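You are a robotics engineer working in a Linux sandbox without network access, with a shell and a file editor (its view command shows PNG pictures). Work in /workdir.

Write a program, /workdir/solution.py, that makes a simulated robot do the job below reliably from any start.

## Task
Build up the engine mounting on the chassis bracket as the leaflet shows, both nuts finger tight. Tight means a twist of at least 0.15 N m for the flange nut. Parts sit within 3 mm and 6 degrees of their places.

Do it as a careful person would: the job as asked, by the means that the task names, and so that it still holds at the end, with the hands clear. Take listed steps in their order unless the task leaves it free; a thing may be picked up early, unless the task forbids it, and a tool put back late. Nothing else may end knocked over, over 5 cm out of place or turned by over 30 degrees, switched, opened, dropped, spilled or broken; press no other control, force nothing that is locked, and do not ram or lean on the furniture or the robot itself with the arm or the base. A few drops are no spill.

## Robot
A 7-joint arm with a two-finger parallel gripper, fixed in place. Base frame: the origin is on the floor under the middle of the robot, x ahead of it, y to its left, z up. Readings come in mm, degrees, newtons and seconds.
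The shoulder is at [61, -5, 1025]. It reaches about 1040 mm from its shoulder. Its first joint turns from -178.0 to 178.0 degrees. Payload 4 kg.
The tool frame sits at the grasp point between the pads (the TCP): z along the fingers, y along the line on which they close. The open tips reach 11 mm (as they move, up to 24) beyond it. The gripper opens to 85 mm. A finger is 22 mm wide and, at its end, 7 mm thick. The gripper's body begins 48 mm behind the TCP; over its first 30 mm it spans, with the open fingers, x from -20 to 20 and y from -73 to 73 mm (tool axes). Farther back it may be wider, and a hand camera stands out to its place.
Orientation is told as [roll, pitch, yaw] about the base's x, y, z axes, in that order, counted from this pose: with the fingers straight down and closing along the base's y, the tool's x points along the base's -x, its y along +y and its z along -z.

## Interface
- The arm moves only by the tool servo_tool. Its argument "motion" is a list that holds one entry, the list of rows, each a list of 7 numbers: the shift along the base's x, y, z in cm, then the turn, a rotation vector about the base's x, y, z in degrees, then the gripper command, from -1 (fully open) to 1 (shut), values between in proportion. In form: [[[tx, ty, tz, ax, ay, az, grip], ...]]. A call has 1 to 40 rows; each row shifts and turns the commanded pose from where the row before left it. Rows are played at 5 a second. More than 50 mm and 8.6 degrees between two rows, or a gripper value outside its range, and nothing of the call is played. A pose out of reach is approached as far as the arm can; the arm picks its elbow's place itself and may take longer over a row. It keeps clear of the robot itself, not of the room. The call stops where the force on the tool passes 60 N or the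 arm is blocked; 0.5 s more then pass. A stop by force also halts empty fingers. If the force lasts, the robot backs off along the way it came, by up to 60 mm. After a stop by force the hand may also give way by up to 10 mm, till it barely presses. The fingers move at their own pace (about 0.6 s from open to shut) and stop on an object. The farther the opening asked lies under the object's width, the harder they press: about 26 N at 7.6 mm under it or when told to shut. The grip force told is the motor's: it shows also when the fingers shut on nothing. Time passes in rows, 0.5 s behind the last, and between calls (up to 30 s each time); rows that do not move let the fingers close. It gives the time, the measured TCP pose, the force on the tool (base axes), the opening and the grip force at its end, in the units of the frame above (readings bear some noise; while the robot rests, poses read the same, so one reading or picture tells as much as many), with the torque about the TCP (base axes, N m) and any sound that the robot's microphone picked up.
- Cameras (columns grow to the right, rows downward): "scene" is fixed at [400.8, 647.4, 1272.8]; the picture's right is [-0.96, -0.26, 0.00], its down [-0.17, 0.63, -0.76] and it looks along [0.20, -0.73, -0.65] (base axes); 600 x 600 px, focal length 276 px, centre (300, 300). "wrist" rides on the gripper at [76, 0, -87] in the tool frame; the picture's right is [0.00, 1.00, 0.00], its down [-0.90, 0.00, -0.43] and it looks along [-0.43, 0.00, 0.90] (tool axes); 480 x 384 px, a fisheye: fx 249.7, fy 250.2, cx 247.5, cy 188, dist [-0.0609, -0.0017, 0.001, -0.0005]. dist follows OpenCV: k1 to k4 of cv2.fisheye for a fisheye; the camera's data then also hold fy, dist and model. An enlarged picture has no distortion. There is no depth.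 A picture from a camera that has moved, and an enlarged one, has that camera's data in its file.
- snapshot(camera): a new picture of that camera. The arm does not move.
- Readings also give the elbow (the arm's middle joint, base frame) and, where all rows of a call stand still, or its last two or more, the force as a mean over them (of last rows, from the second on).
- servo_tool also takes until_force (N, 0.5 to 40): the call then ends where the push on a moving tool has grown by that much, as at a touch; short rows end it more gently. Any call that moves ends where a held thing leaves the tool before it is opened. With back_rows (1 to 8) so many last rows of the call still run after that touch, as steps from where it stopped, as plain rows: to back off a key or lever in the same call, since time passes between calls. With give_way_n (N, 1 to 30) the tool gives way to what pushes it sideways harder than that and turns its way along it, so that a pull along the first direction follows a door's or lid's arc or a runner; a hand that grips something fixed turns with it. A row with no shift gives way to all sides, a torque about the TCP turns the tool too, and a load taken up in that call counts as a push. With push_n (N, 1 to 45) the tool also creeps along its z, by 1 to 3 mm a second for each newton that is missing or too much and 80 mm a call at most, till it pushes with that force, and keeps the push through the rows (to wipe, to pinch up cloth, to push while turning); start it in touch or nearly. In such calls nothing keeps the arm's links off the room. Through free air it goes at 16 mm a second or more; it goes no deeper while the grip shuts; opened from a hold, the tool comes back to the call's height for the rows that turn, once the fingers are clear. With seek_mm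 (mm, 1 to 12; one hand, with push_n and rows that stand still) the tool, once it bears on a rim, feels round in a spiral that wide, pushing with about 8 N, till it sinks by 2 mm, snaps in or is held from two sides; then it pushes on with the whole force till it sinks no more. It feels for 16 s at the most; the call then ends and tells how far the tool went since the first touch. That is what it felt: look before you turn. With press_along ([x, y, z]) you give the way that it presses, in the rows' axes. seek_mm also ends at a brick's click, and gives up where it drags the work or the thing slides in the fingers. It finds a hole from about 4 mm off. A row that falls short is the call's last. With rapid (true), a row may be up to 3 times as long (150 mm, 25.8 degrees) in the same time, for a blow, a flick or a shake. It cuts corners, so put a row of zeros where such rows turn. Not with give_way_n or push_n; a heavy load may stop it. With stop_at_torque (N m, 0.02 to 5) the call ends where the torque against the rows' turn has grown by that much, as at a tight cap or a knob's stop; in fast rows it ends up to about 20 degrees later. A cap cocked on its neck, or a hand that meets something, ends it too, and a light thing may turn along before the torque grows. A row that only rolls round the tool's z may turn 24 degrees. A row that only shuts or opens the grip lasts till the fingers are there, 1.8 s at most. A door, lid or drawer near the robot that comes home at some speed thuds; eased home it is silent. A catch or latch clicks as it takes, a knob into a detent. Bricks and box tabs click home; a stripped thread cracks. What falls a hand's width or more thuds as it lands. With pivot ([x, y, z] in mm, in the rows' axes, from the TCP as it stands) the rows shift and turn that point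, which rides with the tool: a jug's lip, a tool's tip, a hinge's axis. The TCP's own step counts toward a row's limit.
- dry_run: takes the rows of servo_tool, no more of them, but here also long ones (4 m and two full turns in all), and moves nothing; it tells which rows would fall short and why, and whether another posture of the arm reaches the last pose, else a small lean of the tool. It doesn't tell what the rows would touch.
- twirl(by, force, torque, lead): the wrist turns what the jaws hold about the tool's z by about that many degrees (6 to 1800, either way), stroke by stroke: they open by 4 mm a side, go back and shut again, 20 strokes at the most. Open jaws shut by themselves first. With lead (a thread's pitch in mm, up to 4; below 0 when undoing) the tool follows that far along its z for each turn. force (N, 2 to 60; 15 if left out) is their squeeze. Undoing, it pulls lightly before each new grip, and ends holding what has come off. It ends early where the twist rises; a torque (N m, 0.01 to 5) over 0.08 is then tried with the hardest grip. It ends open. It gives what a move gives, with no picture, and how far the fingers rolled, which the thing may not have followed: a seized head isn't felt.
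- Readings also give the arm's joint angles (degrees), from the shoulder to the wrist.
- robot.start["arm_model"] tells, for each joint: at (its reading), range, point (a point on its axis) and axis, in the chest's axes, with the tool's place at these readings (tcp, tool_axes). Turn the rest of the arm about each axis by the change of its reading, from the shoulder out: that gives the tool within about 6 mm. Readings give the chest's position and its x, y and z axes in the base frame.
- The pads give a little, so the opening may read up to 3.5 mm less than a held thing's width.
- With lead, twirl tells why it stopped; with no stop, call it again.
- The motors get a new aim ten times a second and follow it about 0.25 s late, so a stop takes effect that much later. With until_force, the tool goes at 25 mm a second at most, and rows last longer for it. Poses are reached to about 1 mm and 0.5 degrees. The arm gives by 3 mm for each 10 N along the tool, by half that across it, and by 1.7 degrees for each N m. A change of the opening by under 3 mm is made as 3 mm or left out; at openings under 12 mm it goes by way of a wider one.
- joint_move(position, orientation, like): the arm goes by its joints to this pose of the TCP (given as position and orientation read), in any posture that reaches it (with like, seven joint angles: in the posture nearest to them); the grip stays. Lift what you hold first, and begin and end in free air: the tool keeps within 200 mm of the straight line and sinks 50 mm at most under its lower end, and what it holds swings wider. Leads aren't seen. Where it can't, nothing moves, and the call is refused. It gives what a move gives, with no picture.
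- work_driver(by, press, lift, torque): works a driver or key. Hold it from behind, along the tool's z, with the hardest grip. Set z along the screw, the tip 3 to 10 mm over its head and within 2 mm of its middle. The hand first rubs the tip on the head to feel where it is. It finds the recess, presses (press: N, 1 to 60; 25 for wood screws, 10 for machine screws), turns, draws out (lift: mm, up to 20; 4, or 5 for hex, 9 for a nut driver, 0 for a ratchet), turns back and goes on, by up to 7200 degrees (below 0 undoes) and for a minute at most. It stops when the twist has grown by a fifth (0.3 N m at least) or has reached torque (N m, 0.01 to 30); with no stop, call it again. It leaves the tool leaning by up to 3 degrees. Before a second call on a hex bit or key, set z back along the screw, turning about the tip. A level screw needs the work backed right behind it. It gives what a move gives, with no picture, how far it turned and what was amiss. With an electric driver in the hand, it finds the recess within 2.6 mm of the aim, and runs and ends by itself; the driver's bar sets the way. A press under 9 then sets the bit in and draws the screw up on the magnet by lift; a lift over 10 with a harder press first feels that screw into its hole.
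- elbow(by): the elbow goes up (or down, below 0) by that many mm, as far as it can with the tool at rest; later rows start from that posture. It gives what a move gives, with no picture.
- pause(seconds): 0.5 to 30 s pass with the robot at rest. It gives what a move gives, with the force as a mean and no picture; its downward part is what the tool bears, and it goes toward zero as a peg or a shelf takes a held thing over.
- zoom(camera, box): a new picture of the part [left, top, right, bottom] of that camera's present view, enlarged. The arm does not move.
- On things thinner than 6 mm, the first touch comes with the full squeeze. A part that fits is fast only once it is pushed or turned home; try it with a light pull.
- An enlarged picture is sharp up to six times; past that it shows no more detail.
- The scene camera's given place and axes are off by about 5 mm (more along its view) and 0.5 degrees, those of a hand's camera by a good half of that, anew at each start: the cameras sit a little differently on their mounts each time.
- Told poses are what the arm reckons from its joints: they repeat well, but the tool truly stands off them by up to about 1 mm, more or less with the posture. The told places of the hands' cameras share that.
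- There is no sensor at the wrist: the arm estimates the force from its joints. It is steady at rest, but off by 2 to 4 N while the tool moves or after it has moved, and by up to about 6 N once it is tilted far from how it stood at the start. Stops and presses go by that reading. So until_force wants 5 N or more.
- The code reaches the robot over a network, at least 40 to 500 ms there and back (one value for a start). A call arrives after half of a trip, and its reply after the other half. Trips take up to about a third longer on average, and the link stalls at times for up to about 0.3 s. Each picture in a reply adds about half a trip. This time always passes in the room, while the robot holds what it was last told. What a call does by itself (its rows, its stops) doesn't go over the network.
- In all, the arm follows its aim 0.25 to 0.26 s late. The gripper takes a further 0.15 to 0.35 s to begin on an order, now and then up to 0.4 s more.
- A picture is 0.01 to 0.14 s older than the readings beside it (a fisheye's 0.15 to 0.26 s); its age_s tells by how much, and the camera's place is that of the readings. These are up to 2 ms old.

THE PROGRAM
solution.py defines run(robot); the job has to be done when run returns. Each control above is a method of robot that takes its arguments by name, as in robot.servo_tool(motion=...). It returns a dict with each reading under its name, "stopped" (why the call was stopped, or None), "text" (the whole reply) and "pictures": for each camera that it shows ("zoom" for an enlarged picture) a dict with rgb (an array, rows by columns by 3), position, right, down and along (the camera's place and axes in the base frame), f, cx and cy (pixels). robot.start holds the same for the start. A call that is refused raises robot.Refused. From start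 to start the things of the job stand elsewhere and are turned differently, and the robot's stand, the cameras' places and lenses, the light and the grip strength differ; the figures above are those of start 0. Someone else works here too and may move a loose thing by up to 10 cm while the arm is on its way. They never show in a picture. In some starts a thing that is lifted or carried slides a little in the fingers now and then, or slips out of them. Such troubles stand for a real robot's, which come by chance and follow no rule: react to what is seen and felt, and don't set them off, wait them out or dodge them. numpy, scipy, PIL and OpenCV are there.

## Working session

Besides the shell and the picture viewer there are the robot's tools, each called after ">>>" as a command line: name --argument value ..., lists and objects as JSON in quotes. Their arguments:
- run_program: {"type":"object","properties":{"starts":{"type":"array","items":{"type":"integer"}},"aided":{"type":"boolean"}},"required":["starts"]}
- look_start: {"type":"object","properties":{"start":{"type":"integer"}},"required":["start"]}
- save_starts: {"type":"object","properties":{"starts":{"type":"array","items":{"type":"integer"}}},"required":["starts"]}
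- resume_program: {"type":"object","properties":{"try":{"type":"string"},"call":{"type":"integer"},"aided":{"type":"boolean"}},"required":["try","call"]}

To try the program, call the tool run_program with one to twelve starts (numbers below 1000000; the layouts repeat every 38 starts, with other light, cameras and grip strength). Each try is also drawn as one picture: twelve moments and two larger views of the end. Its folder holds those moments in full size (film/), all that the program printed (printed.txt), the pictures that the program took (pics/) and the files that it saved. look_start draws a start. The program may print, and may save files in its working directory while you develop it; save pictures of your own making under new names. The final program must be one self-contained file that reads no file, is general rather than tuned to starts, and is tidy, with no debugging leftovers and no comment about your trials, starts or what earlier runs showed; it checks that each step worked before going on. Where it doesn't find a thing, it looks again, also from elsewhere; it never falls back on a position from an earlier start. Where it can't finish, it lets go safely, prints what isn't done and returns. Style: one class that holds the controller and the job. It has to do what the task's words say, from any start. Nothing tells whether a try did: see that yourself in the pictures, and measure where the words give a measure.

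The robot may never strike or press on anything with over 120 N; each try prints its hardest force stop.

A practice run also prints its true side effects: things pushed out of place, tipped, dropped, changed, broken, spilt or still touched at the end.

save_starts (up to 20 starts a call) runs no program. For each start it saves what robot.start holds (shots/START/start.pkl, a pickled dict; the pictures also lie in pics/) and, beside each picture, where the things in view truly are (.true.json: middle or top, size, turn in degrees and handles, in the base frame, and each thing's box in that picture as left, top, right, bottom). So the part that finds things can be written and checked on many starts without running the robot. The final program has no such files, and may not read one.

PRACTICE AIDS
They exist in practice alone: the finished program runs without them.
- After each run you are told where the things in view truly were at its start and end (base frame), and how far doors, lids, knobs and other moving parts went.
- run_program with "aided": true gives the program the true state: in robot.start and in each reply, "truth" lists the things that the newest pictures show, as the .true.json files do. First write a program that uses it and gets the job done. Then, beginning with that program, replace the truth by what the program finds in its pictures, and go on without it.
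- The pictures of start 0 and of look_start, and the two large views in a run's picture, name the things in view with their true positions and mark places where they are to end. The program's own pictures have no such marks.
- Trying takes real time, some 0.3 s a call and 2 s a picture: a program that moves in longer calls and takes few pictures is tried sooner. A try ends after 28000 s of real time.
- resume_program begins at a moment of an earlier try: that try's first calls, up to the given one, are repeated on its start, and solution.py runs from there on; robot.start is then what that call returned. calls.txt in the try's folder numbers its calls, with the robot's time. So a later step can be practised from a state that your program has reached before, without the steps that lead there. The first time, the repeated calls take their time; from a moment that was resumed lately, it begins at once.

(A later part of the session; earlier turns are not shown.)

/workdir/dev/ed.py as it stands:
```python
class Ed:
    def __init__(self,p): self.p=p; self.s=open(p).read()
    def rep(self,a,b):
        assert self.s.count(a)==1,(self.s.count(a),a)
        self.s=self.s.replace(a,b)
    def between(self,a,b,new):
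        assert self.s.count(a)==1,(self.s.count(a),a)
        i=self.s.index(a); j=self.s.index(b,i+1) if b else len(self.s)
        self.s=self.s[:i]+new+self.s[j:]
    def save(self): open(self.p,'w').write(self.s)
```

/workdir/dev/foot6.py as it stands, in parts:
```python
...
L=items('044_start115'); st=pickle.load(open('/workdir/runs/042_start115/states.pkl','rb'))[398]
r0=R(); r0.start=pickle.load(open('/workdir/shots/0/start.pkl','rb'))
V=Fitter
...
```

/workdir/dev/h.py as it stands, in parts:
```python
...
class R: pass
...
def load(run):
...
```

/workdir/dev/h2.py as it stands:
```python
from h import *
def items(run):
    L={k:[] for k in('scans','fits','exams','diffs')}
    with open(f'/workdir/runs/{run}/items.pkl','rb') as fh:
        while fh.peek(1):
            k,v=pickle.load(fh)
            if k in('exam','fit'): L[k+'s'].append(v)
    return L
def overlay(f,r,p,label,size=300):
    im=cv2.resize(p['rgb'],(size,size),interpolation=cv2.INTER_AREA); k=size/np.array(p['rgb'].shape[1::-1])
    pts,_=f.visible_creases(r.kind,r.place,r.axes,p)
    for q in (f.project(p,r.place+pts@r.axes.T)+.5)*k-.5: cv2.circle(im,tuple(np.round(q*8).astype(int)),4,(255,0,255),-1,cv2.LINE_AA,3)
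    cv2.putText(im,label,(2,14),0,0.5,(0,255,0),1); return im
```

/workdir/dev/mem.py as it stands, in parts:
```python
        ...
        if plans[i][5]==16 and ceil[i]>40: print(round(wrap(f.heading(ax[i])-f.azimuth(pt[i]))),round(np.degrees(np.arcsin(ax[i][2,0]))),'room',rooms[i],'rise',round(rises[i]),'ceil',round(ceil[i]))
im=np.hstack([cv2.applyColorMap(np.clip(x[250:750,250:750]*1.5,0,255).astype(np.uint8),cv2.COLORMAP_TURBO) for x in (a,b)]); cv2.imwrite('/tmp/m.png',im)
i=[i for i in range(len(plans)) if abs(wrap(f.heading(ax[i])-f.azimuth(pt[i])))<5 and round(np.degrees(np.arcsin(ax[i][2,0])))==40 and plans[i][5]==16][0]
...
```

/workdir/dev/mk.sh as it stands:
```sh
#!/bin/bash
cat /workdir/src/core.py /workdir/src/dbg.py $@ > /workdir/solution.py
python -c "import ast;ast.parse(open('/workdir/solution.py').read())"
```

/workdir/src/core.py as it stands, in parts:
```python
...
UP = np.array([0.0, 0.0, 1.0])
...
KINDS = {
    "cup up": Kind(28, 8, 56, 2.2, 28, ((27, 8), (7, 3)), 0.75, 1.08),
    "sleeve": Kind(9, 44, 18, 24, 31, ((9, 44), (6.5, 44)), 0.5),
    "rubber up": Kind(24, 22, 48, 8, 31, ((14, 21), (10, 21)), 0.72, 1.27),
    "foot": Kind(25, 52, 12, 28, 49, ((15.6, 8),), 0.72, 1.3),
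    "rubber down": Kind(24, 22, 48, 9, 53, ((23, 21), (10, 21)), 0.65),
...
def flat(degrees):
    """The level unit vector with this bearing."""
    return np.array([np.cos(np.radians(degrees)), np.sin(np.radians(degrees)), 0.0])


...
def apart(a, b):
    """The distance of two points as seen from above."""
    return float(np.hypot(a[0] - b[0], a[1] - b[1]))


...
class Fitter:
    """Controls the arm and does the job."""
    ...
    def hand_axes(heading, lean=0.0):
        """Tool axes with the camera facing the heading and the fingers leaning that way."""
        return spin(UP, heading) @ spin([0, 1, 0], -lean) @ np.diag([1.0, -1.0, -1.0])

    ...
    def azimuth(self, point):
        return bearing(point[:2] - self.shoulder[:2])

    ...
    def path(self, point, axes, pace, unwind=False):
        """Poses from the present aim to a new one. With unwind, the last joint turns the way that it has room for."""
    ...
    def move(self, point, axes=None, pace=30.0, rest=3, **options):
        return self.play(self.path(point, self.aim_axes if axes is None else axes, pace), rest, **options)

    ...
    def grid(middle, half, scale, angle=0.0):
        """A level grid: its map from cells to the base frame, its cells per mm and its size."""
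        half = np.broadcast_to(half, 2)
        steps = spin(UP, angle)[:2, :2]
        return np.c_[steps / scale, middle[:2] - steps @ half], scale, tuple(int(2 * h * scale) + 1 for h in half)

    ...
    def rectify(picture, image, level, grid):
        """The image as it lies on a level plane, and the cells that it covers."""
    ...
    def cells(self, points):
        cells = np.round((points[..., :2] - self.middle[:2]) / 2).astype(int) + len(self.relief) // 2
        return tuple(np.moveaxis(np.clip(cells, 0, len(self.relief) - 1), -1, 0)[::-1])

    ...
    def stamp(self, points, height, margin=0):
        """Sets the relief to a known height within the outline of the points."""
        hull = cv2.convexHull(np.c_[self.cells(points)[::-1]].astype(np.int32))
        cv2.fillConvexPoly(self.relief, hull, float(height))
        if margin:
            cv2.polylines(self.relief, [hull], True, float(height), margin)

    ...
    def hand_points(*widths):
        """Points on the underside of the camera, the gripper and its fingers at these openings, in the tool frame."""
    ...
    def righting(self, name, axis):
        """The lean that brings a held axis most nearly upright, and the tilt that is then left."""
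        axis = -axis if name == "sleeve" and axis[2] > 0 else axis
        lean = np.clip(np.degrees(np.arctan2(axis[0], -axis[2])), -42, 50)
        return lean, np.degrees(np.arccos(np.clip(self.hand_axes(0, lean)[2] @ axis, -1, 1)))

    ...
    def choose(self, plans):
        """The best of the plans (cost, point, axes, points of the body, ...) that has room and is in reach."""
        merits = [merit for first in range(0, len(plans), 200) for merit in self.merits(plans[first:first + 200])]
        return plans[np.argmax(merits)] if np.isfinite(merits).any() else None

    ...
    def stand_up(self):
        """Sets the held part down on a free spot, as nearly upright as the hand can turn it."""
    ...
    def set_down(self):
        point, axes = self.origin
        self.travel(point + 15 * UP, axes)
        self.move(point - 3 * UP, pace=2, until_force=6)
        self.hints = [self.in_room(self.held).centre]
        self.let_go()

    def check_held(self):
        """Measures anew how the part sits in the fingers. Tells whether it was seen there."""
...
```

```bash
cd /workdir; grep -n "exam\|plan\|FAIL\|short\|jaws\|DROPPED\|set_down\|sits" runs/045_start125/printed.txt | cut -c1-200 | head -190; ls runs/045_start125 runs/045_start125/film
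```

```text
3:[569] plan foot [ 347.5  -264.26  719.49] tilt 0.0 reach 389 twist -69 (0, 12, 16)
6:[596]   jaws 0 12.1 36.8 [-0.1, 0.3, 0.4]
10:[603] FAIL test drop -12 -29 -20
11:[605]   jaws 30 29.5 0.0 [1.2, -0.1, -1.3]
13:[608] sits foot 0 49 False
16:[641] exam0 foot [ 383.42 -237.96  743.64] -> [ 371.23 -227.08  735.18] tilt 112.84 score 0.83 cpu 23.42
18:[672] plan foot [ 394.25 -233.73  745.27] tilt 112.84 reach 407 twist 18 (15, np.float64(38.0), 9)
21:[697]   jaws 0 38.0 36.6 [1.3, -1.6, 0.1]
24:[701] set_down [616.42 -49.33 772.13] lean -42.0 tilt 55.96
26:[717]   jaws 51.0 51.7 0.1 [0.7, 0.3, -0.7]
27:[737] exam1 foot [618.27 -47.94 754.96] -> [634.74 -23.42 745.3 ] tilt 0.1 score 0.87 cpu 20.91
29:[764] plan foot [634.71 -23.39 719.3 ] tilt 0.1 reach 578 twist -33 (0, 12, 16)
32:[786]   jaws 0 12.1 36.6 [2.0, -0.2, -1.1]
41:[824]   jaws 25.1 24.8 0.1 [0.3, 0.0, 0.7]
43:[828] sits foot 0 49 True
45:[854] plan foot [ 485.31 -245.73  768.49] tilt 0.0 reach 491 twist -60 (0, 12, 16)
48:[870]   jaws 0 12.1 36.8 [2.1, -0.8, 0.3]
50:[875] set_down [336.25 -98.59 771.6 ] lean 0.1 tilt 0.0
52:[885]   jaws 25.1 24.8 0.0 [1.4, 0.2, 0.5]
56:[946] plan foot [ 335.76 -100.38  719.49] tilt 0.0 reach 294 twist 15 (0, 12, 16)
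59:[968]   jaws 0 12.1 36.9 [0.1, -0.2, 3.7]
63:[977] FAIL test drop 5 -27 -16
64:[979]   jaws 30 30.1 0.1 [0.9, 0.5, -0.3]
66:[982] sits foot 0 49 False
70:[1015] exam2 foot [ 456.18 -226.76  735.74] -> [ 438.32 -231.2   778.8 ] tilt 33.54 score 0.87 cpu 21.4
72:[1044] plan foot [ 452.55 -229.26  757.13] tilt 33.54 reach 454 twist 74 (24, 12, 16)
75:[1069]   jaws 0 12.1 36.7 [-0.3, 0.0, 0.9]
84:[1100]   jaws 25.1 24.8 0.0 [1.0, 0.6, 0.0]
86:[1105] sits foot 0 49 True
88:[1129] plan foot [ 485.54 -245.88  768.49] tilt 0.0 reach 491 twist 119 (0, 12, 16)
91:[1150]   jaws 0 12.1 36.5 [1.8, -0.6, -0.5]
93:[1154] set_down [634.04 -23.52 771.61] lean 0.0 tilt 0.0
95:[1166]   jaws 25.1 24.8 0.0 [0.9, -0.1, -1.5]
99:[1228] plan foot [635.38 -25.86 719.49] tilt 0.0 reach 578 twist -15 (0, 12, 16)
102:[1252]   jaws 0 12.1 36.7 [-0.3, -2.0, -0.7]
106:[1263] FAIL test drop -22 25 3
107:[1265]   jaws 30 29.5 0.1 [1.5, -0.6, -2.0]
109:[1268] sits foot 0 49 False
112:[1301] exam3 foot [ 600.44 -254.83  735.96] -> [ 585.34 -268.11  735.22] tilt 112.91 score 0.8 cpu 18.61
114:[1327] plan foot [ 609.29 -268.15  745.34] tilt 112.91 reach 611 twist 26 (5, np.float64(38.0), 9)
117:[1347]   jaws 0 38.0 37.2 [1.7, -1.0, -0.5]
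120:[1351] set_down [332.49 -95.92 771.33] lean -42.0 tilt 65.96
122:[1367]   jaws 51.0 51.7 0.1 [2.1, 1.9, 0.1]
123:[1374] exam4 foot [ 335.57 -100.67  757.77] -> [ 360.35 -123.42  744.92] tilt 0.18 score 0.92 cpu 14.35
125:[1395] plan foot [ 360.27 -123.39  718.92] tilt 0.18 reach 325 twist 75 (0, 12, 16)
128:[1418]   jaws 0 12.1 36.7 [-0.6, 1.6, 2.5]
137:[1451]   jaws 25.1 24.8 0.1 [0.8, 0.7, 0.1]
139:[1455] sits foot 0 49 True
141:[1480] plan foot [ 485.18 -246.23  768.49] tilt 0.0 reach 491 twist -60 (0, 12, 16)
144:[1500]   jaws 0 12.1 36.7 [2.0, 0.2, -0.5]
146:[1504] set_down [635.16 -25.92 772.1 ] lean -0.2 tilt 0.0
148:[1517]   jaws 25.1 24.8 0.1 [0.4, 0.8, -1.1]
153:[1580] plan foot [635.04 -27.09 719.49] tilt 0.0 reach 578 twist 0 (0, 12, 16)
156:[1603]   jaws 0 12.1 36.7 [0.4, -0.2, -0.7]
160:[1612] FAIL test drop -17 -18 8
161:[1614]   jaws 30 29.5 0.0 [0.0, -0.4, -0.4]
163:[1617] sits foot 0 49 False
166:[1647] exam5 foot [ 370.18 -285.69  735.79] -> [ 352.62 -282.74  735.22] tilt 113.02 score 0.84 cpu 18.18
168:[1673] plan foot [ 376.46 -284.78  745.38] tilt 113.02 reach 425 twist -144 (-15, np.float64(38.0), 9)
171:[1700]   jaws 0 38.0 36.4 [-1.3, 1.0, 0.7]
174:[1704] set_down [618.34 -48.69 770.98] lean 50.0 tilt 47.43
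176:[1727]   jaws 51.0 51.7 0.1 [3.1, -0.3, -0.5]
177:[1749] exam6 foot [617.85 -47.58 762.68] -> [617.14 -81.82 745.15] tilt 0.09 score 0.91 cpu 17.96
179:[1774] plan foot [617.13 -81.78 719.15] tilt 0.09 reach 565 twist 23 (0, 12, 16)
182:[1797]   jaws 0 12.1 36.9 [0.4, 1.2, 0.2]
190:[1817]   jaws 25.1 24.8 0.1 [0.4, -0.1, 0.4]
192:[1822] sits foot 0 49 True
194:[1847] plan foot [ 485.3  -245.99  768.49] tilt 0.0 reach 491 twist 120 (0, 12, 16)
197:[1864]   jaws 0 12.1 36.6 [2.4, -0.9, 1.7]
199:[1869] set_down [635.77 -25.68 772.6 ] lean 0.2 tilt 0.0
201:[1881]   jaws 25.1 24.8 0.0 [0.4, -0.3, 0.3]
205:[1942] plan foot [637.52 -26.78 719.49] tilt 0.0 reach 580 twist 0 (0, 12, 16)
208:[1962]   jaws 0 12.1 37.1 [2.0, 0.2, 1.3]
212:[1970] FAIL test drop -4 -34 9
213:[1973]   jaws 30 29.5 0.1 [1.4, -0.3, -0.1]
215:[1976] sits foot 0 49 False
218:[2007] exam7 foot [ 432.25 -272.92  735.88] -> [ 414.18 -273.3   749.5 ] tilt 10.88 score 0.92 cpu 19.37
220:[2033] plan foot [ 419.09 -273.29  723.97] tilt 10.88 reach 450 twist -53 (0, 12, 16)
223:[2057]   jaws 0 12.1 37.1 [-1.4, -0.9, 1.7]
232:[2092]   jaws 25.1 24.8 0.1 [1.3, 0.0, -0.9]
234:[2097] sits foot 0 49 True
236:[2122] plan foot [ 485.55 -245.42  768.49] tilt 0.0 reach 491 twist -61 (0, 12, 16)
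239:[2139]   jaws 0 12.1 36.5 [1.5, 1.0, 0.1]
241:[2144] set_down [ 335.52 -100.17  772.1 ] lean 0.1 tilt 0.0
243:[2154]   jaws 25.1 24.8 0.0 [1.5, 0.0, -0.2]
248:[2218] plan foot [ 334.61 -101.51  719.49] tilt 0.0 reach 294 twist 0 (0, 12, 16)
251:[2236]   jaws 0 12.1 36.2 [0.2, -0.5, 5.5]
255:[2244] FAIL test drop -5 11 -8
256:[2246]   jaws 30 30.1 0.0 [0.6, -0.1, -0.3]
258:[2249] sits foot 0 49 False
261:[2281] exam8 foot [ 521.76 -268.55  743.41] -> [ 535.53 -260.52  776.56] tilt 25.53 score 0.85 cpu 19.2
263:[2308] plan foot [ 525.19 -264.82  753.09] tilt 25.53 reach 535 twist 69 (-24, 12, 16)
266:[2329]   jaws 0 12.1 36.6 [0.1, 0.8, 0.1]
274:[2350]   jaws 25.1 24.8 0.0 [1.6, 0.3, -0.9]
276:[2355] sits foot 0 49 True
278:[2380] plan foot [ 484.99 -246.12  768.49] tilt 0.0 reach 491 twist 119 (0, 12, 16)
281:[2400]   jaws 0 12.1 36.1 [2.8, -0.4, 1.8]
283:[2405] set_down [637.77 -26.78 771.9 ] lean -0.1 tilt 0.0
285:[2418]   jaws 25.1 24.8 0.1 [1.5, -0.2, 0.3]
290:[2480] plan foot [638.65 -28.63 719.49] tilt 0.0 reach 582 twist 0 (0, 12, 16)
293:[2499]   jaws 0 12.1 37.3 [1.6, 1.2, 2.3]
297:[2507] FAIL test drop 1 28 -9
298:[2510]   jaws 30 29.5 0.0 [2.3, 0.8, -0.1]
300:[2512] sits foot 0 49 False
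303:[2545] exam9 foot [ 570.52 -288.19  735.78] -> [ 585.36 -288.21  735.  ] tilt 113.28 score 0.86 cpu 20.08
305:[2573] plan foot [ 561.53 -286.51  745.27] tilt 113.28 reach 578 twist 25 (-5, np.float64(38.0), 9)
308:[2598]   jaws 0 38.0 36.8 [1.7, 1.0, 0.8]
311:[2601] set_down [617.29 -45.42 772.64] lean 50.0 tilt 58.6
313:[2620]   jaws 51.0 51.7 0.1 [3.9, -1.2, 2.0]
314:[2641] exam10 foot [617.49 -48.67 754.02] -> [623.23 -80.68 745.32] tilt 0.15 score 0.91 cpu 18.62
316:[2666] plan foot [623.16 -80.65 719.32] tilt 0.15 reach 571 twist 18 (0, 12, 16)
319:[2690]   jaws 0 12.1 36.6 [1.2, -0.5, 0.5]
327:[2709]   jaws 25.1 24.8 0.0 [1.0, -0.2, -0.4]
329:[2714] sits foot 0 49 True
330:[2723] FAIL 7
332:['FAIL test drop -12 -29', 'sits foot 0', 'ok', 'FAIL test drop 5 -27', 'sits foot 0', 'ok', 'FAIL test drop -22 25', 'sits foot 0', 'ok', 'FAIL test drop -17 -18', 'sits foot 0', 'ok', 'FAIL test
runs/045_start125:
calls.txt
film
film.png
items.pkl
pics
printed.txt
solution.py
states.pkl

runs/045_start125/film:
00_0s.png
01_64s.png
02_152s.png
03_241s.png
04_375s.png
05_594s.png
06_935s.png
07_1160s.png
08_1430s.png
09_1768s.png
10_2303s.png
11_2726s.png
```

View /workdir/runs/045_start125/film.png

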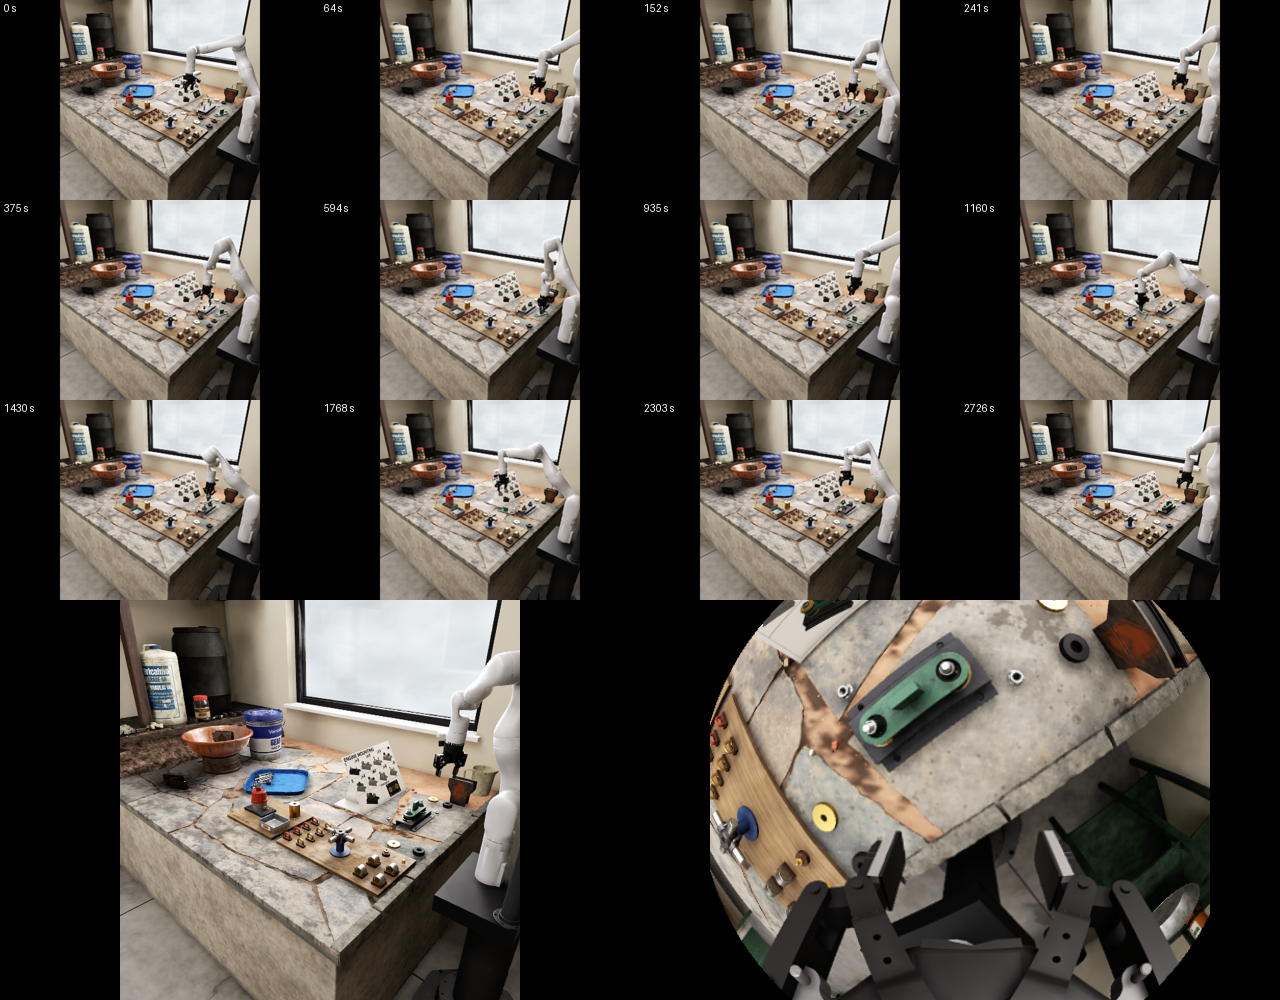

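```bash
cd /workdir; cat > dev/ortho.py <<'E'
from h2 import *
run=sys.argv[1]; idx=list(map(int,sys.argv[2:]))
r0=R(); r0.start=pickle.load(open('/workdir/shots/0/start.pkl','rb')); f=Fitter(r0)
ims=[];n=0
with open(f'/workdir/runs/{run}/items.pkl','rb') as fh:
    while fh.peek(1):
        k,v=pickle.load(fh)
        if k!='scan': continue
        if n in idx or not idx:
            if not idx: print(n,v[0][0]['eye'].round()); n+=1; continue
            g=f.grid(np.array([490,-130.]),(200,190),1.5)
            im=np.zeros(g[2][::-1]+(3,),np.uint8)
            for p in v[0][::-1]:
                t,seen=f.rectify(p,p['rgb'],719.5,g); im[seen>0]=t[seen>0]
            im=np.ascontiguousarray(im[::-1]); cv2.putText(im,str(n),(2,20),0,0.7,(0,255,0),2); ims.append(im)
        n+=1
if ims: cv2.imwrite('/tmp/m.png',np.vstack([np.hstack(ims[i:i+3]) for i in range(0,len(ims),3)])[...,::-1])
E
cd dev; python ortho.py 045_start125 | awk '{printf "%s; ", $0}'
```

```text
0 [ 447. -253. 1096.]; 1 [ 451. -427. 1096.]; 2 [ 526. -331. 1097.]; 3 [ 494.  -98. 1097.]; 4 [ 440.  -78. 1096.]; 5 [ 365. -250. 1056.]; 6 [ 447. -253. 1095.]; 7 [ 386. -211. 1055.]; 8 [ 638.   -1. 1055.]; 9 [ 447. -253. 1096.]; 10 [ 347.  -81. 1056.]; 11 [ 446. -253. 1095.]; 12 [ 450. -426. 1095.]; 13 [ 526. -330. 1096.]; 14 [ 493.  -98. 1096.]; 15 [ 439.  -77. 1096.]; 16 [ 345.  -79. 1056.]; 17 [ 446. -252. 1095.]; 18 [ 452. -213. 1055.]; 19 [ 446. -254. 1096.]; 20 [ 639.   -3. 1055.]; 21 [ 447. -253. 1096.]; 22 [ 450. -428. 1096.]; 23 [ 526. -331. 1096.]; 24 [ 494.  -98. 1096.]; 25 [ 440.  -78. 1096.]; 26 [ 639.   -4. 1056.]; 27 [ 447. -254. 1096.]; 28 [ 598. -249. 1056.]; 29 [ 372. -104. 1056.]; 30 [ 447. -253. 1096.]; 31 [ 640.   -5. 1056.]; 32 [ 447. -253. 1096.]; 33 [ 450. -428. 1096.]; 34 [ 526. -332. 1097.];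 35 [ 494.  -99. 1097.]; 36 [ 440.  -78. 1097.]; 37 [ 639.   -5. 1056.]; 38 [ 447. -253. 1096.]; 39 [ 371. -270. 1055.]; 40 [ 624.  -60. 1056.]; 41 [ 446. -253. 1097.]; 42 [ 640.   -5. 1056.]; 43 [ 446. -253. 1096.]; 44 [ 450. -426. 1096.]; 45 [ 526. -331. 1097.]; 46 [ 493.  -98. 1097.]; 47 [ 440.  -78. 1096.]; 48 [ 641.   -5. 1056.]; 49 [ 446. -253. 1096.]; 50 [ 429. -258. 1055.]; 51 [ 447. -253. 1096.]; 52 [ 346.  -81. 1056.]; 53 [ 447. -253. 1095.]; 54 [ 451. -427. 1095.]; 55 [ 526. -331. 1096.]; 56 [ 493.  -98. 1096.]; 57 [ 440.  -78. 1096.]; 58 [ 345.  -81. 1056.]; 59 [ 446. -253. 1096.]; 60 [ 549. -242. 1055.]; 61 [ 447. -253. 1096.]; 62 [ 642.   -6. 1055.]; 63 [ 447. -253. 1096.]; 64 [ 451. -427. 1096.]; 65 [ 526. -331. 1096.]; 66 [ 493.  -99. 1096.]; 67 [ 440.  -78. 1096.]; 68 [ 643.   -7. 1056.]; 69 [ 447. -253. 1095.]; 70 [ 598. -271. 1056.]; 71 [ 628.  -59. 1056.]; 72 [ 447. -254. 1096.]; 
```

```bash
cd /workdir/dev; python ortho.py 045_start125 0 9 30 41 61 72
```

```text
(no output)
```

View /tmp/m.png

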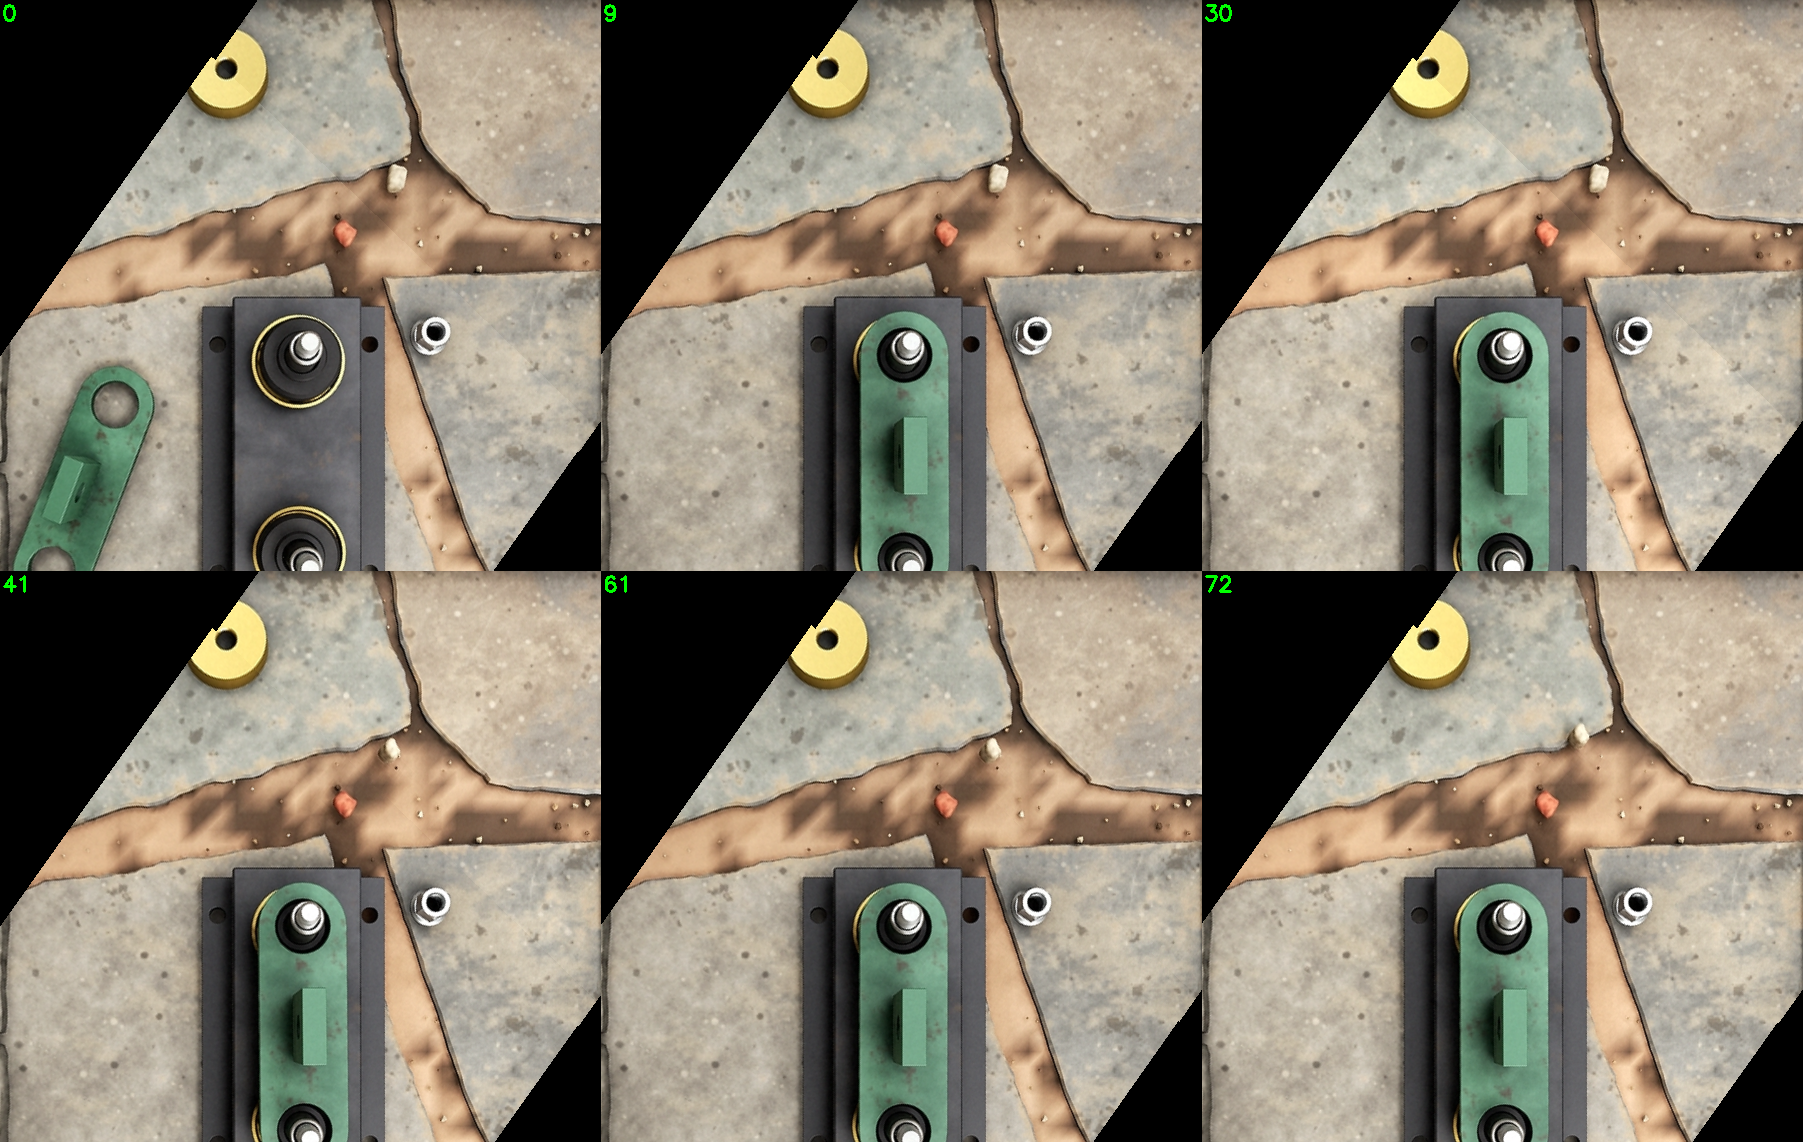

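```bash
cd /workdir; python - <<'E'
import sys; sys.path.insert(0,'dev')
from ed import Ed
e=Ed('src/core.py')
e.between('    def stand_up(self):','    def set_down(self):','''    def stand_up(self):
        """Sets the held part down on a free spot, as nearly upright as the hand can turn it."""
        self.move(self.aim + 10 * UP)
        self.check_held()
        held, outline = self.held, self.outline(self.held)
        best = self.righting(held.kind, held.axes[:, 2])[0] * (abs(held.axes[1, 2]) < 0.7)
        body = np.r_[outline, self.hand_points(self.width + 13)]
        cluttered = self.spread_relief(0.8 * KINDS[held.kind].height) > 5.5
        plans = []
        for spot in self.spots:
            crowding = 0.05 * self.relief_at(spot, 90) + 0.15 * max(apart(spot, self.shoulder) - 630, 0)
            for twist, share in product(range(-135, 136, 15), (1.0, 0.85, 0.7, 0.5, 0.0)):
                axes = self.hand_axes(self.azimuth(spot) + twist, share * best)
                point = np.r_[(spot - axes @ held.centre)[:2], self.level - (body @ axes.T)[:, 2].min()]
                outward = axes @ held.axes[:, 2] @ flat(self.azimuth(spot))
                hazard = cluttered[self.cells(point + outline @ axes.T)].any()
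                plans.append(((1 - share) * abs(best) + 4 * outward + crowding + 10 * hazard, point, axes, body))
        plan = self.choose(plans)
        if plan:
            self.origin = plan[1:3]
        self.set_down()

''')
e.between('    def relief_at(self, points, margin):','    def stamp(self','''    def spread_relief(self, margin):
        """The greatest height within the margin of each cell."""
        return cv2.dilate(self.relief, cv2.getStructuringElement(cv2.MORPH_ELLIPSE, (int(margin) // 2 * 2 + 1,) * 2))

    def relief_at(self, points, margin):
        return self.spread_relief(margin)[self.cells(points)]

''')
e.save()
E
awk 'length>120' src/core.py; dev/mk.sh; cat dev/sanity.py; python dev/sanity.py 042_start115 2>&1 | tail
```

```text
from h import *
for run in sys.argv[1:]:
    d=f'/workdir/runs/{run}/'
    S=pickle.load(open(d+'states.pkl','rb')); st=S[min(S)]
    scans=[]
    with open(d+'items.pkl','rb') as fh:
        while len(scans)<6:
            k,v=pickle.load(fh)
            if k=='scan': scans.append(v)
    f=fitter(0); vars(f).update({k:v for k,v in st.items() if k in('level','middle','inward','sideways','mount_error')})
    f.relief=cv2.imdecode(np.frombuffer(st["relief"],np.uint8),0).astype(np.float32)
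    f.studs=[Part(**p) for p in st['studs']]
    show=lambda ps:" ".join(f"{p.kind.replace(' ','_')}({(p.place-f.middle)@f.sideways:.0f},{(p.place-f.middle)@f.inward:.0f}){p.score:.2f}" for p in ps)
    P=[f.place_camera(p) for s in scans[:5] for side in s for p in side]
    t=time.time(); f.parts=f.detect(P,f.grid(f.middle,(540,300),1.0,bearing(f.sideways)))
    print(run,len(f.parts),f'{time.time()-t:.1f}s',show(f.parts))
    t=time.time(); spot=f.middle-190*f.sideways-50*f.inward
    r=f.detect(sum(scans[1],[]),f.grid(spot,(300,170),1.0,f.azimuth(spot)+90)); print('   scan',f'{time.time()-t:.1f}s',show(r))
    print('   doubts',len(f.candidates),show([p for p in f.candidates if p.score>0.33 and f.plausible(p) and not any(o.covers(p.place) and o.rank>p.rank for o in f.parts)]))
042_start115 13 13.9s foot(-159,-80)0.85 rubber_up(-227,64)0.87 cup_down(-240,-19)0.97 cup_up(151,-81)0.89 cup_down(253,-2)0.95 cup_up(-119,149)0.85 rubber_up(121,181)0.79 rubber_down(-244,-106)0.87 rubber_down(264,-124)0.84 nut(19,123)0.74 nut(261,151)0.66 sleeve(-61,102)0.71 sleeve(-295,-176)0.67
   scan 6.5s foot(-159,-80)0.84 rubber_up(-227,63)0.87 cup_down(-240,-19)0.97 cup_up(-119,149)0.85 rubber_down(-244,-106)0.92 nut(19,123)0.66 sleeve(-295,-176)0.63 sleeve(-61,101)0.62
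   doubts 76 cup_up(-119,149)0.85 cup_up(151,-81)0.89 sleeve(-61,102)0.71 sleeve(-295,-176)0.67 rubber_up(-227,64)0.87 rubber_up(121,181)0.79 foot(-159,-80)0.85 foot(-194,22)0.38 rubber_down(264,-124)0.84 rubber_down(-244,-106)0.87 cup_down(-240,-19)0.97 cup_down(253,-2)0.95 nut(19,123)0.74 nut(261,151)0.66 nut(372,-144)0.40 sleeve(3,109)0.46 rubber_up(-227,63)0.87 foot(-192,20)0.41 rubber_down(-244,-106)0.92 cup_down(-240,-19)0.97
```

>>> run_program --starts '[92,93,94,95,114,116,117,118,119,120]'

```text
start 92: the program ran to its end; ended at 1518 s after 861 calls; force stops 0; side effects: none; picture: runs/046_start92/film.png
truly, at the start (base frame, mm): 
truly, at the end (base frame, mm): cup washer middle [546.0, 352.0, 752.0], turned -166.0 degrees; rubber cushion middle [546.0, 352.0, 762.0], turned -95.0 degrees; rubber cushion middle [546.0, 353.0, 784.0], turned -92.0 degrees; cup washer middle [546.0, 353.0, 794.0], turned 165.0 degrees; cup washer middle [629.0, 270.0, 794.0], turned 149.0 degrees; engine arm middle [586.0, 311.0, 795.0], turned -45.0 degrees; flange nut middle [546.0, 352.0, 805.0], turned -157.0 degrees; flange nut middle [628.0, 270.0, 805.0], turned -98.0 degrees; chassis bracket middle [587.0, 311.0, 764.0], turned -45.0 degrees; tile chip middle [507.0, 440.0, 724.0], turned -3.0 degrees; rusty mount middle [772.0, 6.0, 789.0], turned 45.0 degrees; pebble middle [505.0, 489.0, 724.0], turned -58.0 degrees
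                                                                                                                                                                                                                                                                                                                                                                                                                                                                                                                                                                                                                                                                                                                                                                                                                                                                                                                                                                                                                                                                                                                                                                                                                                                                                                                                                                                                                                                                                                                                                                                                                                                                                                                                                                                                                                                                                                                                                                                                                                                                                                                                                                                                                                                                                                                                                                                                                                                  
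['DROPPED cup up [-140.  -18.   48.]', 'DROPPED cup up [-93.  20. 111.]', 'sits cup up 1', 'DROPPED nut [175. -84.  60.]', 'DONE 13'] ['310748']

start 93: the program ran to its end; ended at 1928 s after 890 calls; force stops 0; side effects: none; picture: runs/046_start93/film.png
truly, at the start (base frame, mm): 
truly, at the end (base frame, mm): rubber cushion middle [440.0, 316.0, 762.0], turned -131.0 degrees; cup washer middle [440.0, 317.0, 794.0], turned 165.0 degrees; cup washer middle [440.0, 317.0, 752.0], turned 127.0 degrees; cup washer middle [522.0, 235.0, 794.0], turned 171.0 degrees; engine arm middle [481.0, 276.0, 795.0], turned -45.0 degrees; flange nut middle [440.0, 317.0, 805.0], turned 162.0 degrees; flange nut middle [522.0, 234.0, 805.0], turned -159.0 degrees; chassis bracket middle [481.0, 275.0, 764.0], turned -45.0 degrees; tile chip middle [401.0, 405.0, 724.0], turned -3.0 degrees; rusty mount middle [666.0, -30.0, 789.0], turned 45.0 degrees; pebble middle [399.0, 454.0, 724.0], turned -58.0 degrees; leaflet middle [749.0, 424.0, 853.0], turned -45.0 degrees
                                                                                                                                                                                                                                                                                                                                                                                                                                                                                                                                                                                                                                                                                                                                                                                                                                                                                                                                                                                                                                                                                                                                                                                                                                                                                                                                 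                                                                                                                                                                                                                                                                                                                                                                                                                                                                                                                                                                                                                                                                                                                                                                                                                                                                                                                                                                                                                                                                                                                     
['DROPPED cup up [132.  30.  48.]', 'DROPPED rubber down [  57. -205.   61.]', 'DROPPED rubber down [-62. -47.  92.]', 'DONE 13'] ['314600']

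start 94: the program ran to its end; ended at 1309 s after 722 calls; force stops 0; side effects: none; picture: runs/046_start94/film.png
truly, at the start (base frame, mm): 
truly, at the end (base frame, mm): rubber cushion middle [511.0, 317.0, 762.0], turned 121.0 degrees; cup washer middle [593.0, 235.0, 794.0], turned 174.0 degrees; cup washer middle [511.0, 317.0, 752.0], turned -91.0 degrees; rubber cushion middle [511.0, 317.0, 784.0], turned 161.0 degrees; cup washer middle [511.0, 317.0, 794.0], turned -91.0 degrees; engine arm middle [552.0, 276.0, 795.0], turned 136.0 degrees; flange nut middle [511.0, 317.0, 805.0], turned 1.0 degrees; flange nut middle [593.0, 235.0, 805.0], turned 140.0 degrees; chassis bracket middle [552.0, 276.0, 764.0], turned -45.0 degrees; tile chip middle [471.0, 405.0, 724.0], turned -3.0 degrees; rusty mount middle [737.0, -30.0, 789.0], turned 45.0 degrees; pebble middle [470.0, 454.0, 724.0], turned -58.0 degrees
                                                                                                                                                                                                                                                                                                                                                                                                                                                                                                                                                                                                                                                                                                                                                                                                                                                                                                                                                                                                                                                                                                                                                                                                                                                                                                                                                                                                                                                                                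                                                                                                                                                                                                                                                                                                                                                                                                                                                                                                                                                                                                                                                                                                                                                                                                                                                                                                                                                                                                                                                                                            
['DONE 13'] ['300408']

start 95: the program ran to its end; ended at 1289 s after 750 calls; force stops 0; side effects: none; picture: runs/046_start95/film.png
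truly, at the start (base frame, mm): 
truly, at the end (base frame, mm): cup washer middle [485.0, -87.0, 752.0], turned -177.0 degrees; rubber cushion middle [484.0, -87.0, 762.0], turned 165.0 degrees; cup washer middle [485.0, -87.0, 794.0], turned 172.0 degrees; cup washer middle [485.0, -204.0, 752.0], turned 158.0 degrees; cup washer middle [485.0, -204.0, 794.0], turned 97.0 degrees; engine arm middle [485.0, -146.0, 795.0], turned -90.0 degrees; flange nut middle [485.0, -87.0, 805.0], turned 21.0 degrees; flange nut middle [485.0, -203.0, 805.0], turned 117.0 degrees; chassis bracket middle [485.0, -145.0, 764.0], turned -90.0 degrees; tile chip middle [520.0, 3.0, 724.0], turned -48.0 degrees; rusty mount middle [400.0, -492.0, 789.0], turned 0.0 degrees; pebble middle [553.0, 39.0, 724.0], turned -103.0 degrees; grease nipple middle [414.0, 215.0, 753.0], turned 180.0 degrees
                                                                                                                                                                                                                                                                                                                                                                                                                                                                                                                                                                                                                                                                                                                                                                                                                                                                                                                                                                                                                                                                                                                                                                                                                                                                                                                                                                                                                                                                                                                                                          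                                                                                                                                                                                                                                                                                                                                                                                                                                                                                                                                                                                                                                                                                                                                                                                                                                                                                                                                                                                                                  
['DONE 13'] ['310204']

start 114: the program ran to its end; ended at 1307 s after 744 calls; force stops 0; side effects: none; picture: runs/046_start114/film.png
truly, at the start (base frame, mm): 
truly, at the end (base frame, mm): cup washer middle [511.0, 246.0, 752.0], turned -112.0 degrees; rubber cushion middle [592.0, 164.0, 784.0], turned 123.0 degrees; cup washer middle [592.0, 164.0, 794.0], turned -179.0 degrees; rubber cushion middle [511.0, 246.0, 762.0], turned -172.0 degrees; rubber cushion middle [511.0, 246.0, 784.0], turned 158.0 degrees; cup washer middle [511.0, 246.0, 794.0], turned -175.0 degrees; engine arm middle [552.0, 205.0, 795.0], turned -45.0 degrees; flange nut middle [510.0, 246.0, 805.0], turned 143.0 degrees; flange nut middle [592.0, 164.0, 805.0], turned 24.0 degrees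; chassis bracket middle [551.0, 205.0, 764.0], turned -45.0 degrees; tile chip middle [471.0, 334.0, 724.0], turned -3.0 degrees; rusty mount middle [737.0, -100.0, 789.0], turned 45.0 degrees; pebble middle [470.0, 383.0, 724.0], turned -58.0 degrees; grease nipple middle [247.0, 409.0, 753.0], turned -135.0 degrees; leaflet middle [820.0, 354.0, 853.0], turned -45.0 degrees
                                                                                                                                                                                                                                                                                                                                                                                                                                                                                                                                                                                                                                                                                                                                                                                                                                                                                                                                                                                                                                                                                                                                                                                                                                                                                                                                                                                                                                                                                                                                                                                                                                                                                                                                                                                                                                                                                                                                                                                                                                                                                                    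                                                                                                                                                                                                                                                                                                                                                                                                                                                                        
['DONE 13'] ['298500']

start 116: the program ran to its end; ended at 1640 s after 927 calls; force stops 0; side effects: none; picture: runs/046_start116/film.png
truly, at the start (base frame, mm): 
truly, at the end (base frame, mm): cup washer middle [585.0, -137.0, 752.0], turned -176.0 degrees; rubber cushion middle [585.0, -138.0, 762.0], turned 29.0 degrees; cup washer middle [586.0, -254.0, 794.0], turned -107.0 degrees; cup washer middle [585.0, -254.0, 752.0], turned 165.0 degrees; cup washer middle [585.0, -137.0, 794.0], turned -152.0 degrees; engine arm middle [586.0, -196.0, 795.0], turned -90.0 degrees; flange nut middle [585.0, -253.0, 805.0], turned 41.0 degrees; flange nut middle [585.0, -137.0, 805.0], turned -120.0 degrees; chassis bracket middle [585.0, -195.0, 764.0], turned -90.0 degrees; tile chip middle [620.0, -47.0, 724.0], turned -48.0 degrees; rusty mount middle [500.0, -542.0, 789.0], turned 0.0 degrees; pebble middle [653.0, -12.0, 724.0], turned -103.0 degrees
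                                                                                                                                                                                                                                                                                                                                                                                                                                                                                                                                                                                                                                                                                                                                                                                                                                                                                                                                                                                                                                                                                                                                                                                                                                                                                                                                                                                                                                                                                                                                                                                                                                                                                                                                                                                                                                                                                                                                                                                                                                                                                                                                                                                                                                                                                                                                                                                                                                      
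['DROPPED sleeve [  50. -129.   75.]', 'DROPPED sleeve [ 39.  42. 136.]', 'sits sleeve 1', 'gap 20.0', 'DROPPED nut [ 61. -21. 115.]', 'DONE 13'] ['312280']

start 117: the program ran to its end; ended at 1272 s after 732 calls; force stops 0; side effects: none; picture: runs/046_start117/film.png
truly, at the start (base frame, mm): 
truly, at the end (base frame, mm): cup washer middle [510.0, 246.0, 752.0], turned -131.0 degrees; rubber cushion middle [510.0, 247.0, 762.0], turned 105.0 degrees; cup washer middle [593.0, 164.0, 794.0], turned -165.0 degrees; cup washer middle [592.0, 164.0, 752.0], turned 54.0 degrees; rubber cushion middle [510.0, 246.0, 784.0], turned -60.0 degrees; cup washer middle [511.0, 245.0, 794.0], turned 144.0 degrees; engine arm middle [551.0, 206.0, 795.0], turned -45.0 degrees; flange nut middle [510.0, 246.0, 805.0], turned -66.0 degrees; flange nut middle [593.0, 164.0, 805.0], turned 84.0 degrees; chassis bracket middle [552.0, 205.0, 764.0], turned -45.0 degrees; tile chip middle [471.0, 334.0, 724.0], turned -3.0 degrees; pebble middle [470.0, 383.0, 724.0], turned -58.0 degrees; rusty mount middle [737.0, -100.0, 789.0], turned 45.0 degrees; grease nipple middle [247.0, 409.0, 753.0], turned -135.0 degrees; dust cap middle [192.0, 354.0, 742.0], turned -135.0 degrees
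                                                                                                                                                                                                                                                                                                                                                                                                                                                                                                                                                                                                                                                                                                                                                                                                                                                                                                                                                                                                                                                                                                                                                                                                                                                                                                                                                                                                                                                                                                                                                                                                                                                                                                                                                                                                                                                                                                                                                                                                                                                                                                                                                                                                                                                                                                                                                                                                                                                                                                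                                                                            
['DONE 13'] ['303016']

start 118: the program ran to its end; ended at 1374 s after 718 calls; force stops 0; side effects: none; picture: runs/046_start118/film.png
truly, at the start (base frame, mm): 
truly, at the end (base frame, mm): cup washer middle [187.0, 485.0, 752.0], turned 20.0 degrees; rubber cushion middle [188.0, 485.0, 762.0], turned -99.0 degrees; cup washer middle [188.0, 485.0, 794.0], turned -115.0 degrees; cup washer middle [304.0, 484.0, 752.0], turned 115.0 degrees; cup washer middle [303.0, 484.0, 794.0], turned -57.0 degrees; engine arm middle [246.0, 484.0, 795.0], turned 0.0 degrees; flange nut middle [187.0, 485.0, 805.0], turned 89.0 degrees; flange nut middle [303.0, 485.0, 805.0], turned 39.0 degrees; chassis bracket middle [245.0, 485.0, 764.0], turned 0.0 degrees; tile chip middle [97.0, 520.0, 724.0], turned 42.0 degrees; rusty mount middle [592.0, 400.0, 789.0], turned 90.0 degrees; pebble middle [61.0, 553.0, 724.0], turned -13.0 degrees
                                                                                                                                                                                                                                                                                                                                                                                                                                                                                                                                                                                                                                                                                                                                                                                                                                                                                                                                                                                                                                                                                                                                                                                                                                                                                                                                                                                   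                                                                                                                                                                                                                                                                                                                                                                                                                                                                                                                                                                                                                                                                                                                                                                                                                                                                                                                                                                                                                                                                                                                                                                                         
['DONE 13'] ['312532']

start 119: the program ran to its end; ended at 1396 s after 774 calls; force stops 0; side effects: none; picture: runs/046_start119/film.png
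truly, at the start (base frame, mm): 
truly, at the end (base frame, mm): cup washer middle [629.0, 200.0, 794.0], turned -94.0 degrees; cup washer middle [546.0, 281.0, 752.0], turned 179.0 degrees; rubber cushion middle [546.0, 282.0, 762.0], turned -119.0 degrees; rubber cushion middle [545.0, 281.0, 784.0], turned -46.0 degrees; cup washer middle [545.0, 282.0, 794.0], turned -59.0 degrees; engine arm middle [587.0, 241.0, 795.0], turned 135.0 degrees; flange nut middle [546.0, 282.0, 805.0], turned -100.0 degrees; flange nut middle [628.0, 200.0, 805.0], turned -2.0 degrees; chassis bracket middle [587.0, 241.0, 764.0], turned -45.0 degrees; tile chip middle [507.0, 370.0, 724.0], turned -3.0 degrees; rusty mount middle [772.0, -65.0, 789.0], turned 45.0 degrees; pebble middle [505.0, 419.0, 724.0], turned -58.0 degrees
                                                                                                                                                                                                                                                                                                                                                                                                                                                                                                                                                                                                                                                                                                                                                                                                                                                                                                                                                                                                                                                                                                                                                                                                                                                                                                                                                                                                                                                                                                                                                                                                                          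                                                                                                                                                                                                                                                                                                                                                                                                                                                                                                                                                                                                                                                                                                                                                                                                                                                            
['gap 41.0', 'gap 20.0', 'sits rubber down 1', 'DROPPED rubber down [-38.  38. 112.]', 'DONE 13'] ['312640']

start 120: the program ran to its end; ended at 2235 s after 1731 calls; force stops 0; side effects: none; picture: runs/046_start120/film.png
truly, at the start (base frame, mm): 
truly, at the end (base frame, mm): cup washer middle [628.0, 129.0, 752.0], turned -150.0 degrees; rubber cushion middle [546.0, 210.0, 784.0], turned 164.0 degrees; cup washer middle [515.0, 214.0, 774.0], turned -139.0 degrees; cup washer middle [629.0, 129.0, 794.0], turned 148.0 degrees; engine arm middle [588.0, 170.0, 795.0], turned -45.0 degrees; flange nut middle [515.0, 443.0, 727.0], turned 31.0 degrees; flange nut middle [668.0, 55.0, 727.0], turned 123.0 degrees; chassis bracket middle [587.0, 170.0, 764.0], turned -45.0 degrees; rusty mount middle [772.0, -136.0, 789.0], turned 45.0 degrees; leaflet middle [855.0, 318.0, 853.0], turned -45.0 degrees; tile chip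 middle [940.0, 69.0, 725.0], turned -36.0 degrees; pebble middle [505.0, 348.0, 724.0], turned -58.0 degrees; pebble middle [653.0, 441.0, 725.0], turned 8.0 degrees
                                                                                                                                                                                                                                                                                                                                                                                                                                                                                                                                                                                                                                                                                                                                                                                                                                                                                                                                                                                                                                                                                                                                                                                                                                                                                                                                                                                                                                                                                                                                                                                                                                                                                                                                                                                                                                                                                                 
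['DROPPED cup down [-92.  57. 122.]', 'FAIL doubts 11 ([670.0, 53.0], 0.36)', 'FAIL no plan cup down [628. 129. 792.]', 'FAIL doubts 11 ([670.0, 53.0], 0.37)', 'FAIL no plan cup down [629. 127. 784.]', 'FAIL doubts 10 ([670.0, 53.0], 0.36)', 'FAIL no plan cup down [628. 127. 783.]', 'FAIL doubts 11 ([670.0, 53.0], 0.37)', 'FAIL no plan cup down [628. 128. 782.]', 'FAIL doubts 10 ([670.0, 53.0], 0.37)', 'FAIL no plan cup down [628. 128. 783.]', 'FAIL doubts 12 ([670.0, 53.0], 0.37)', 'FAIL no plan cup down [629. 128. 783.]', 'FAIL doubts 11 ([670.0, 53.0], 0.35)', 'FAIL no plan cup down [629. 127. 783.]', 'FAIL doubts 10 ([670.0, 53.0], 0.36)', 'FAIL 10'] ['322064']
```

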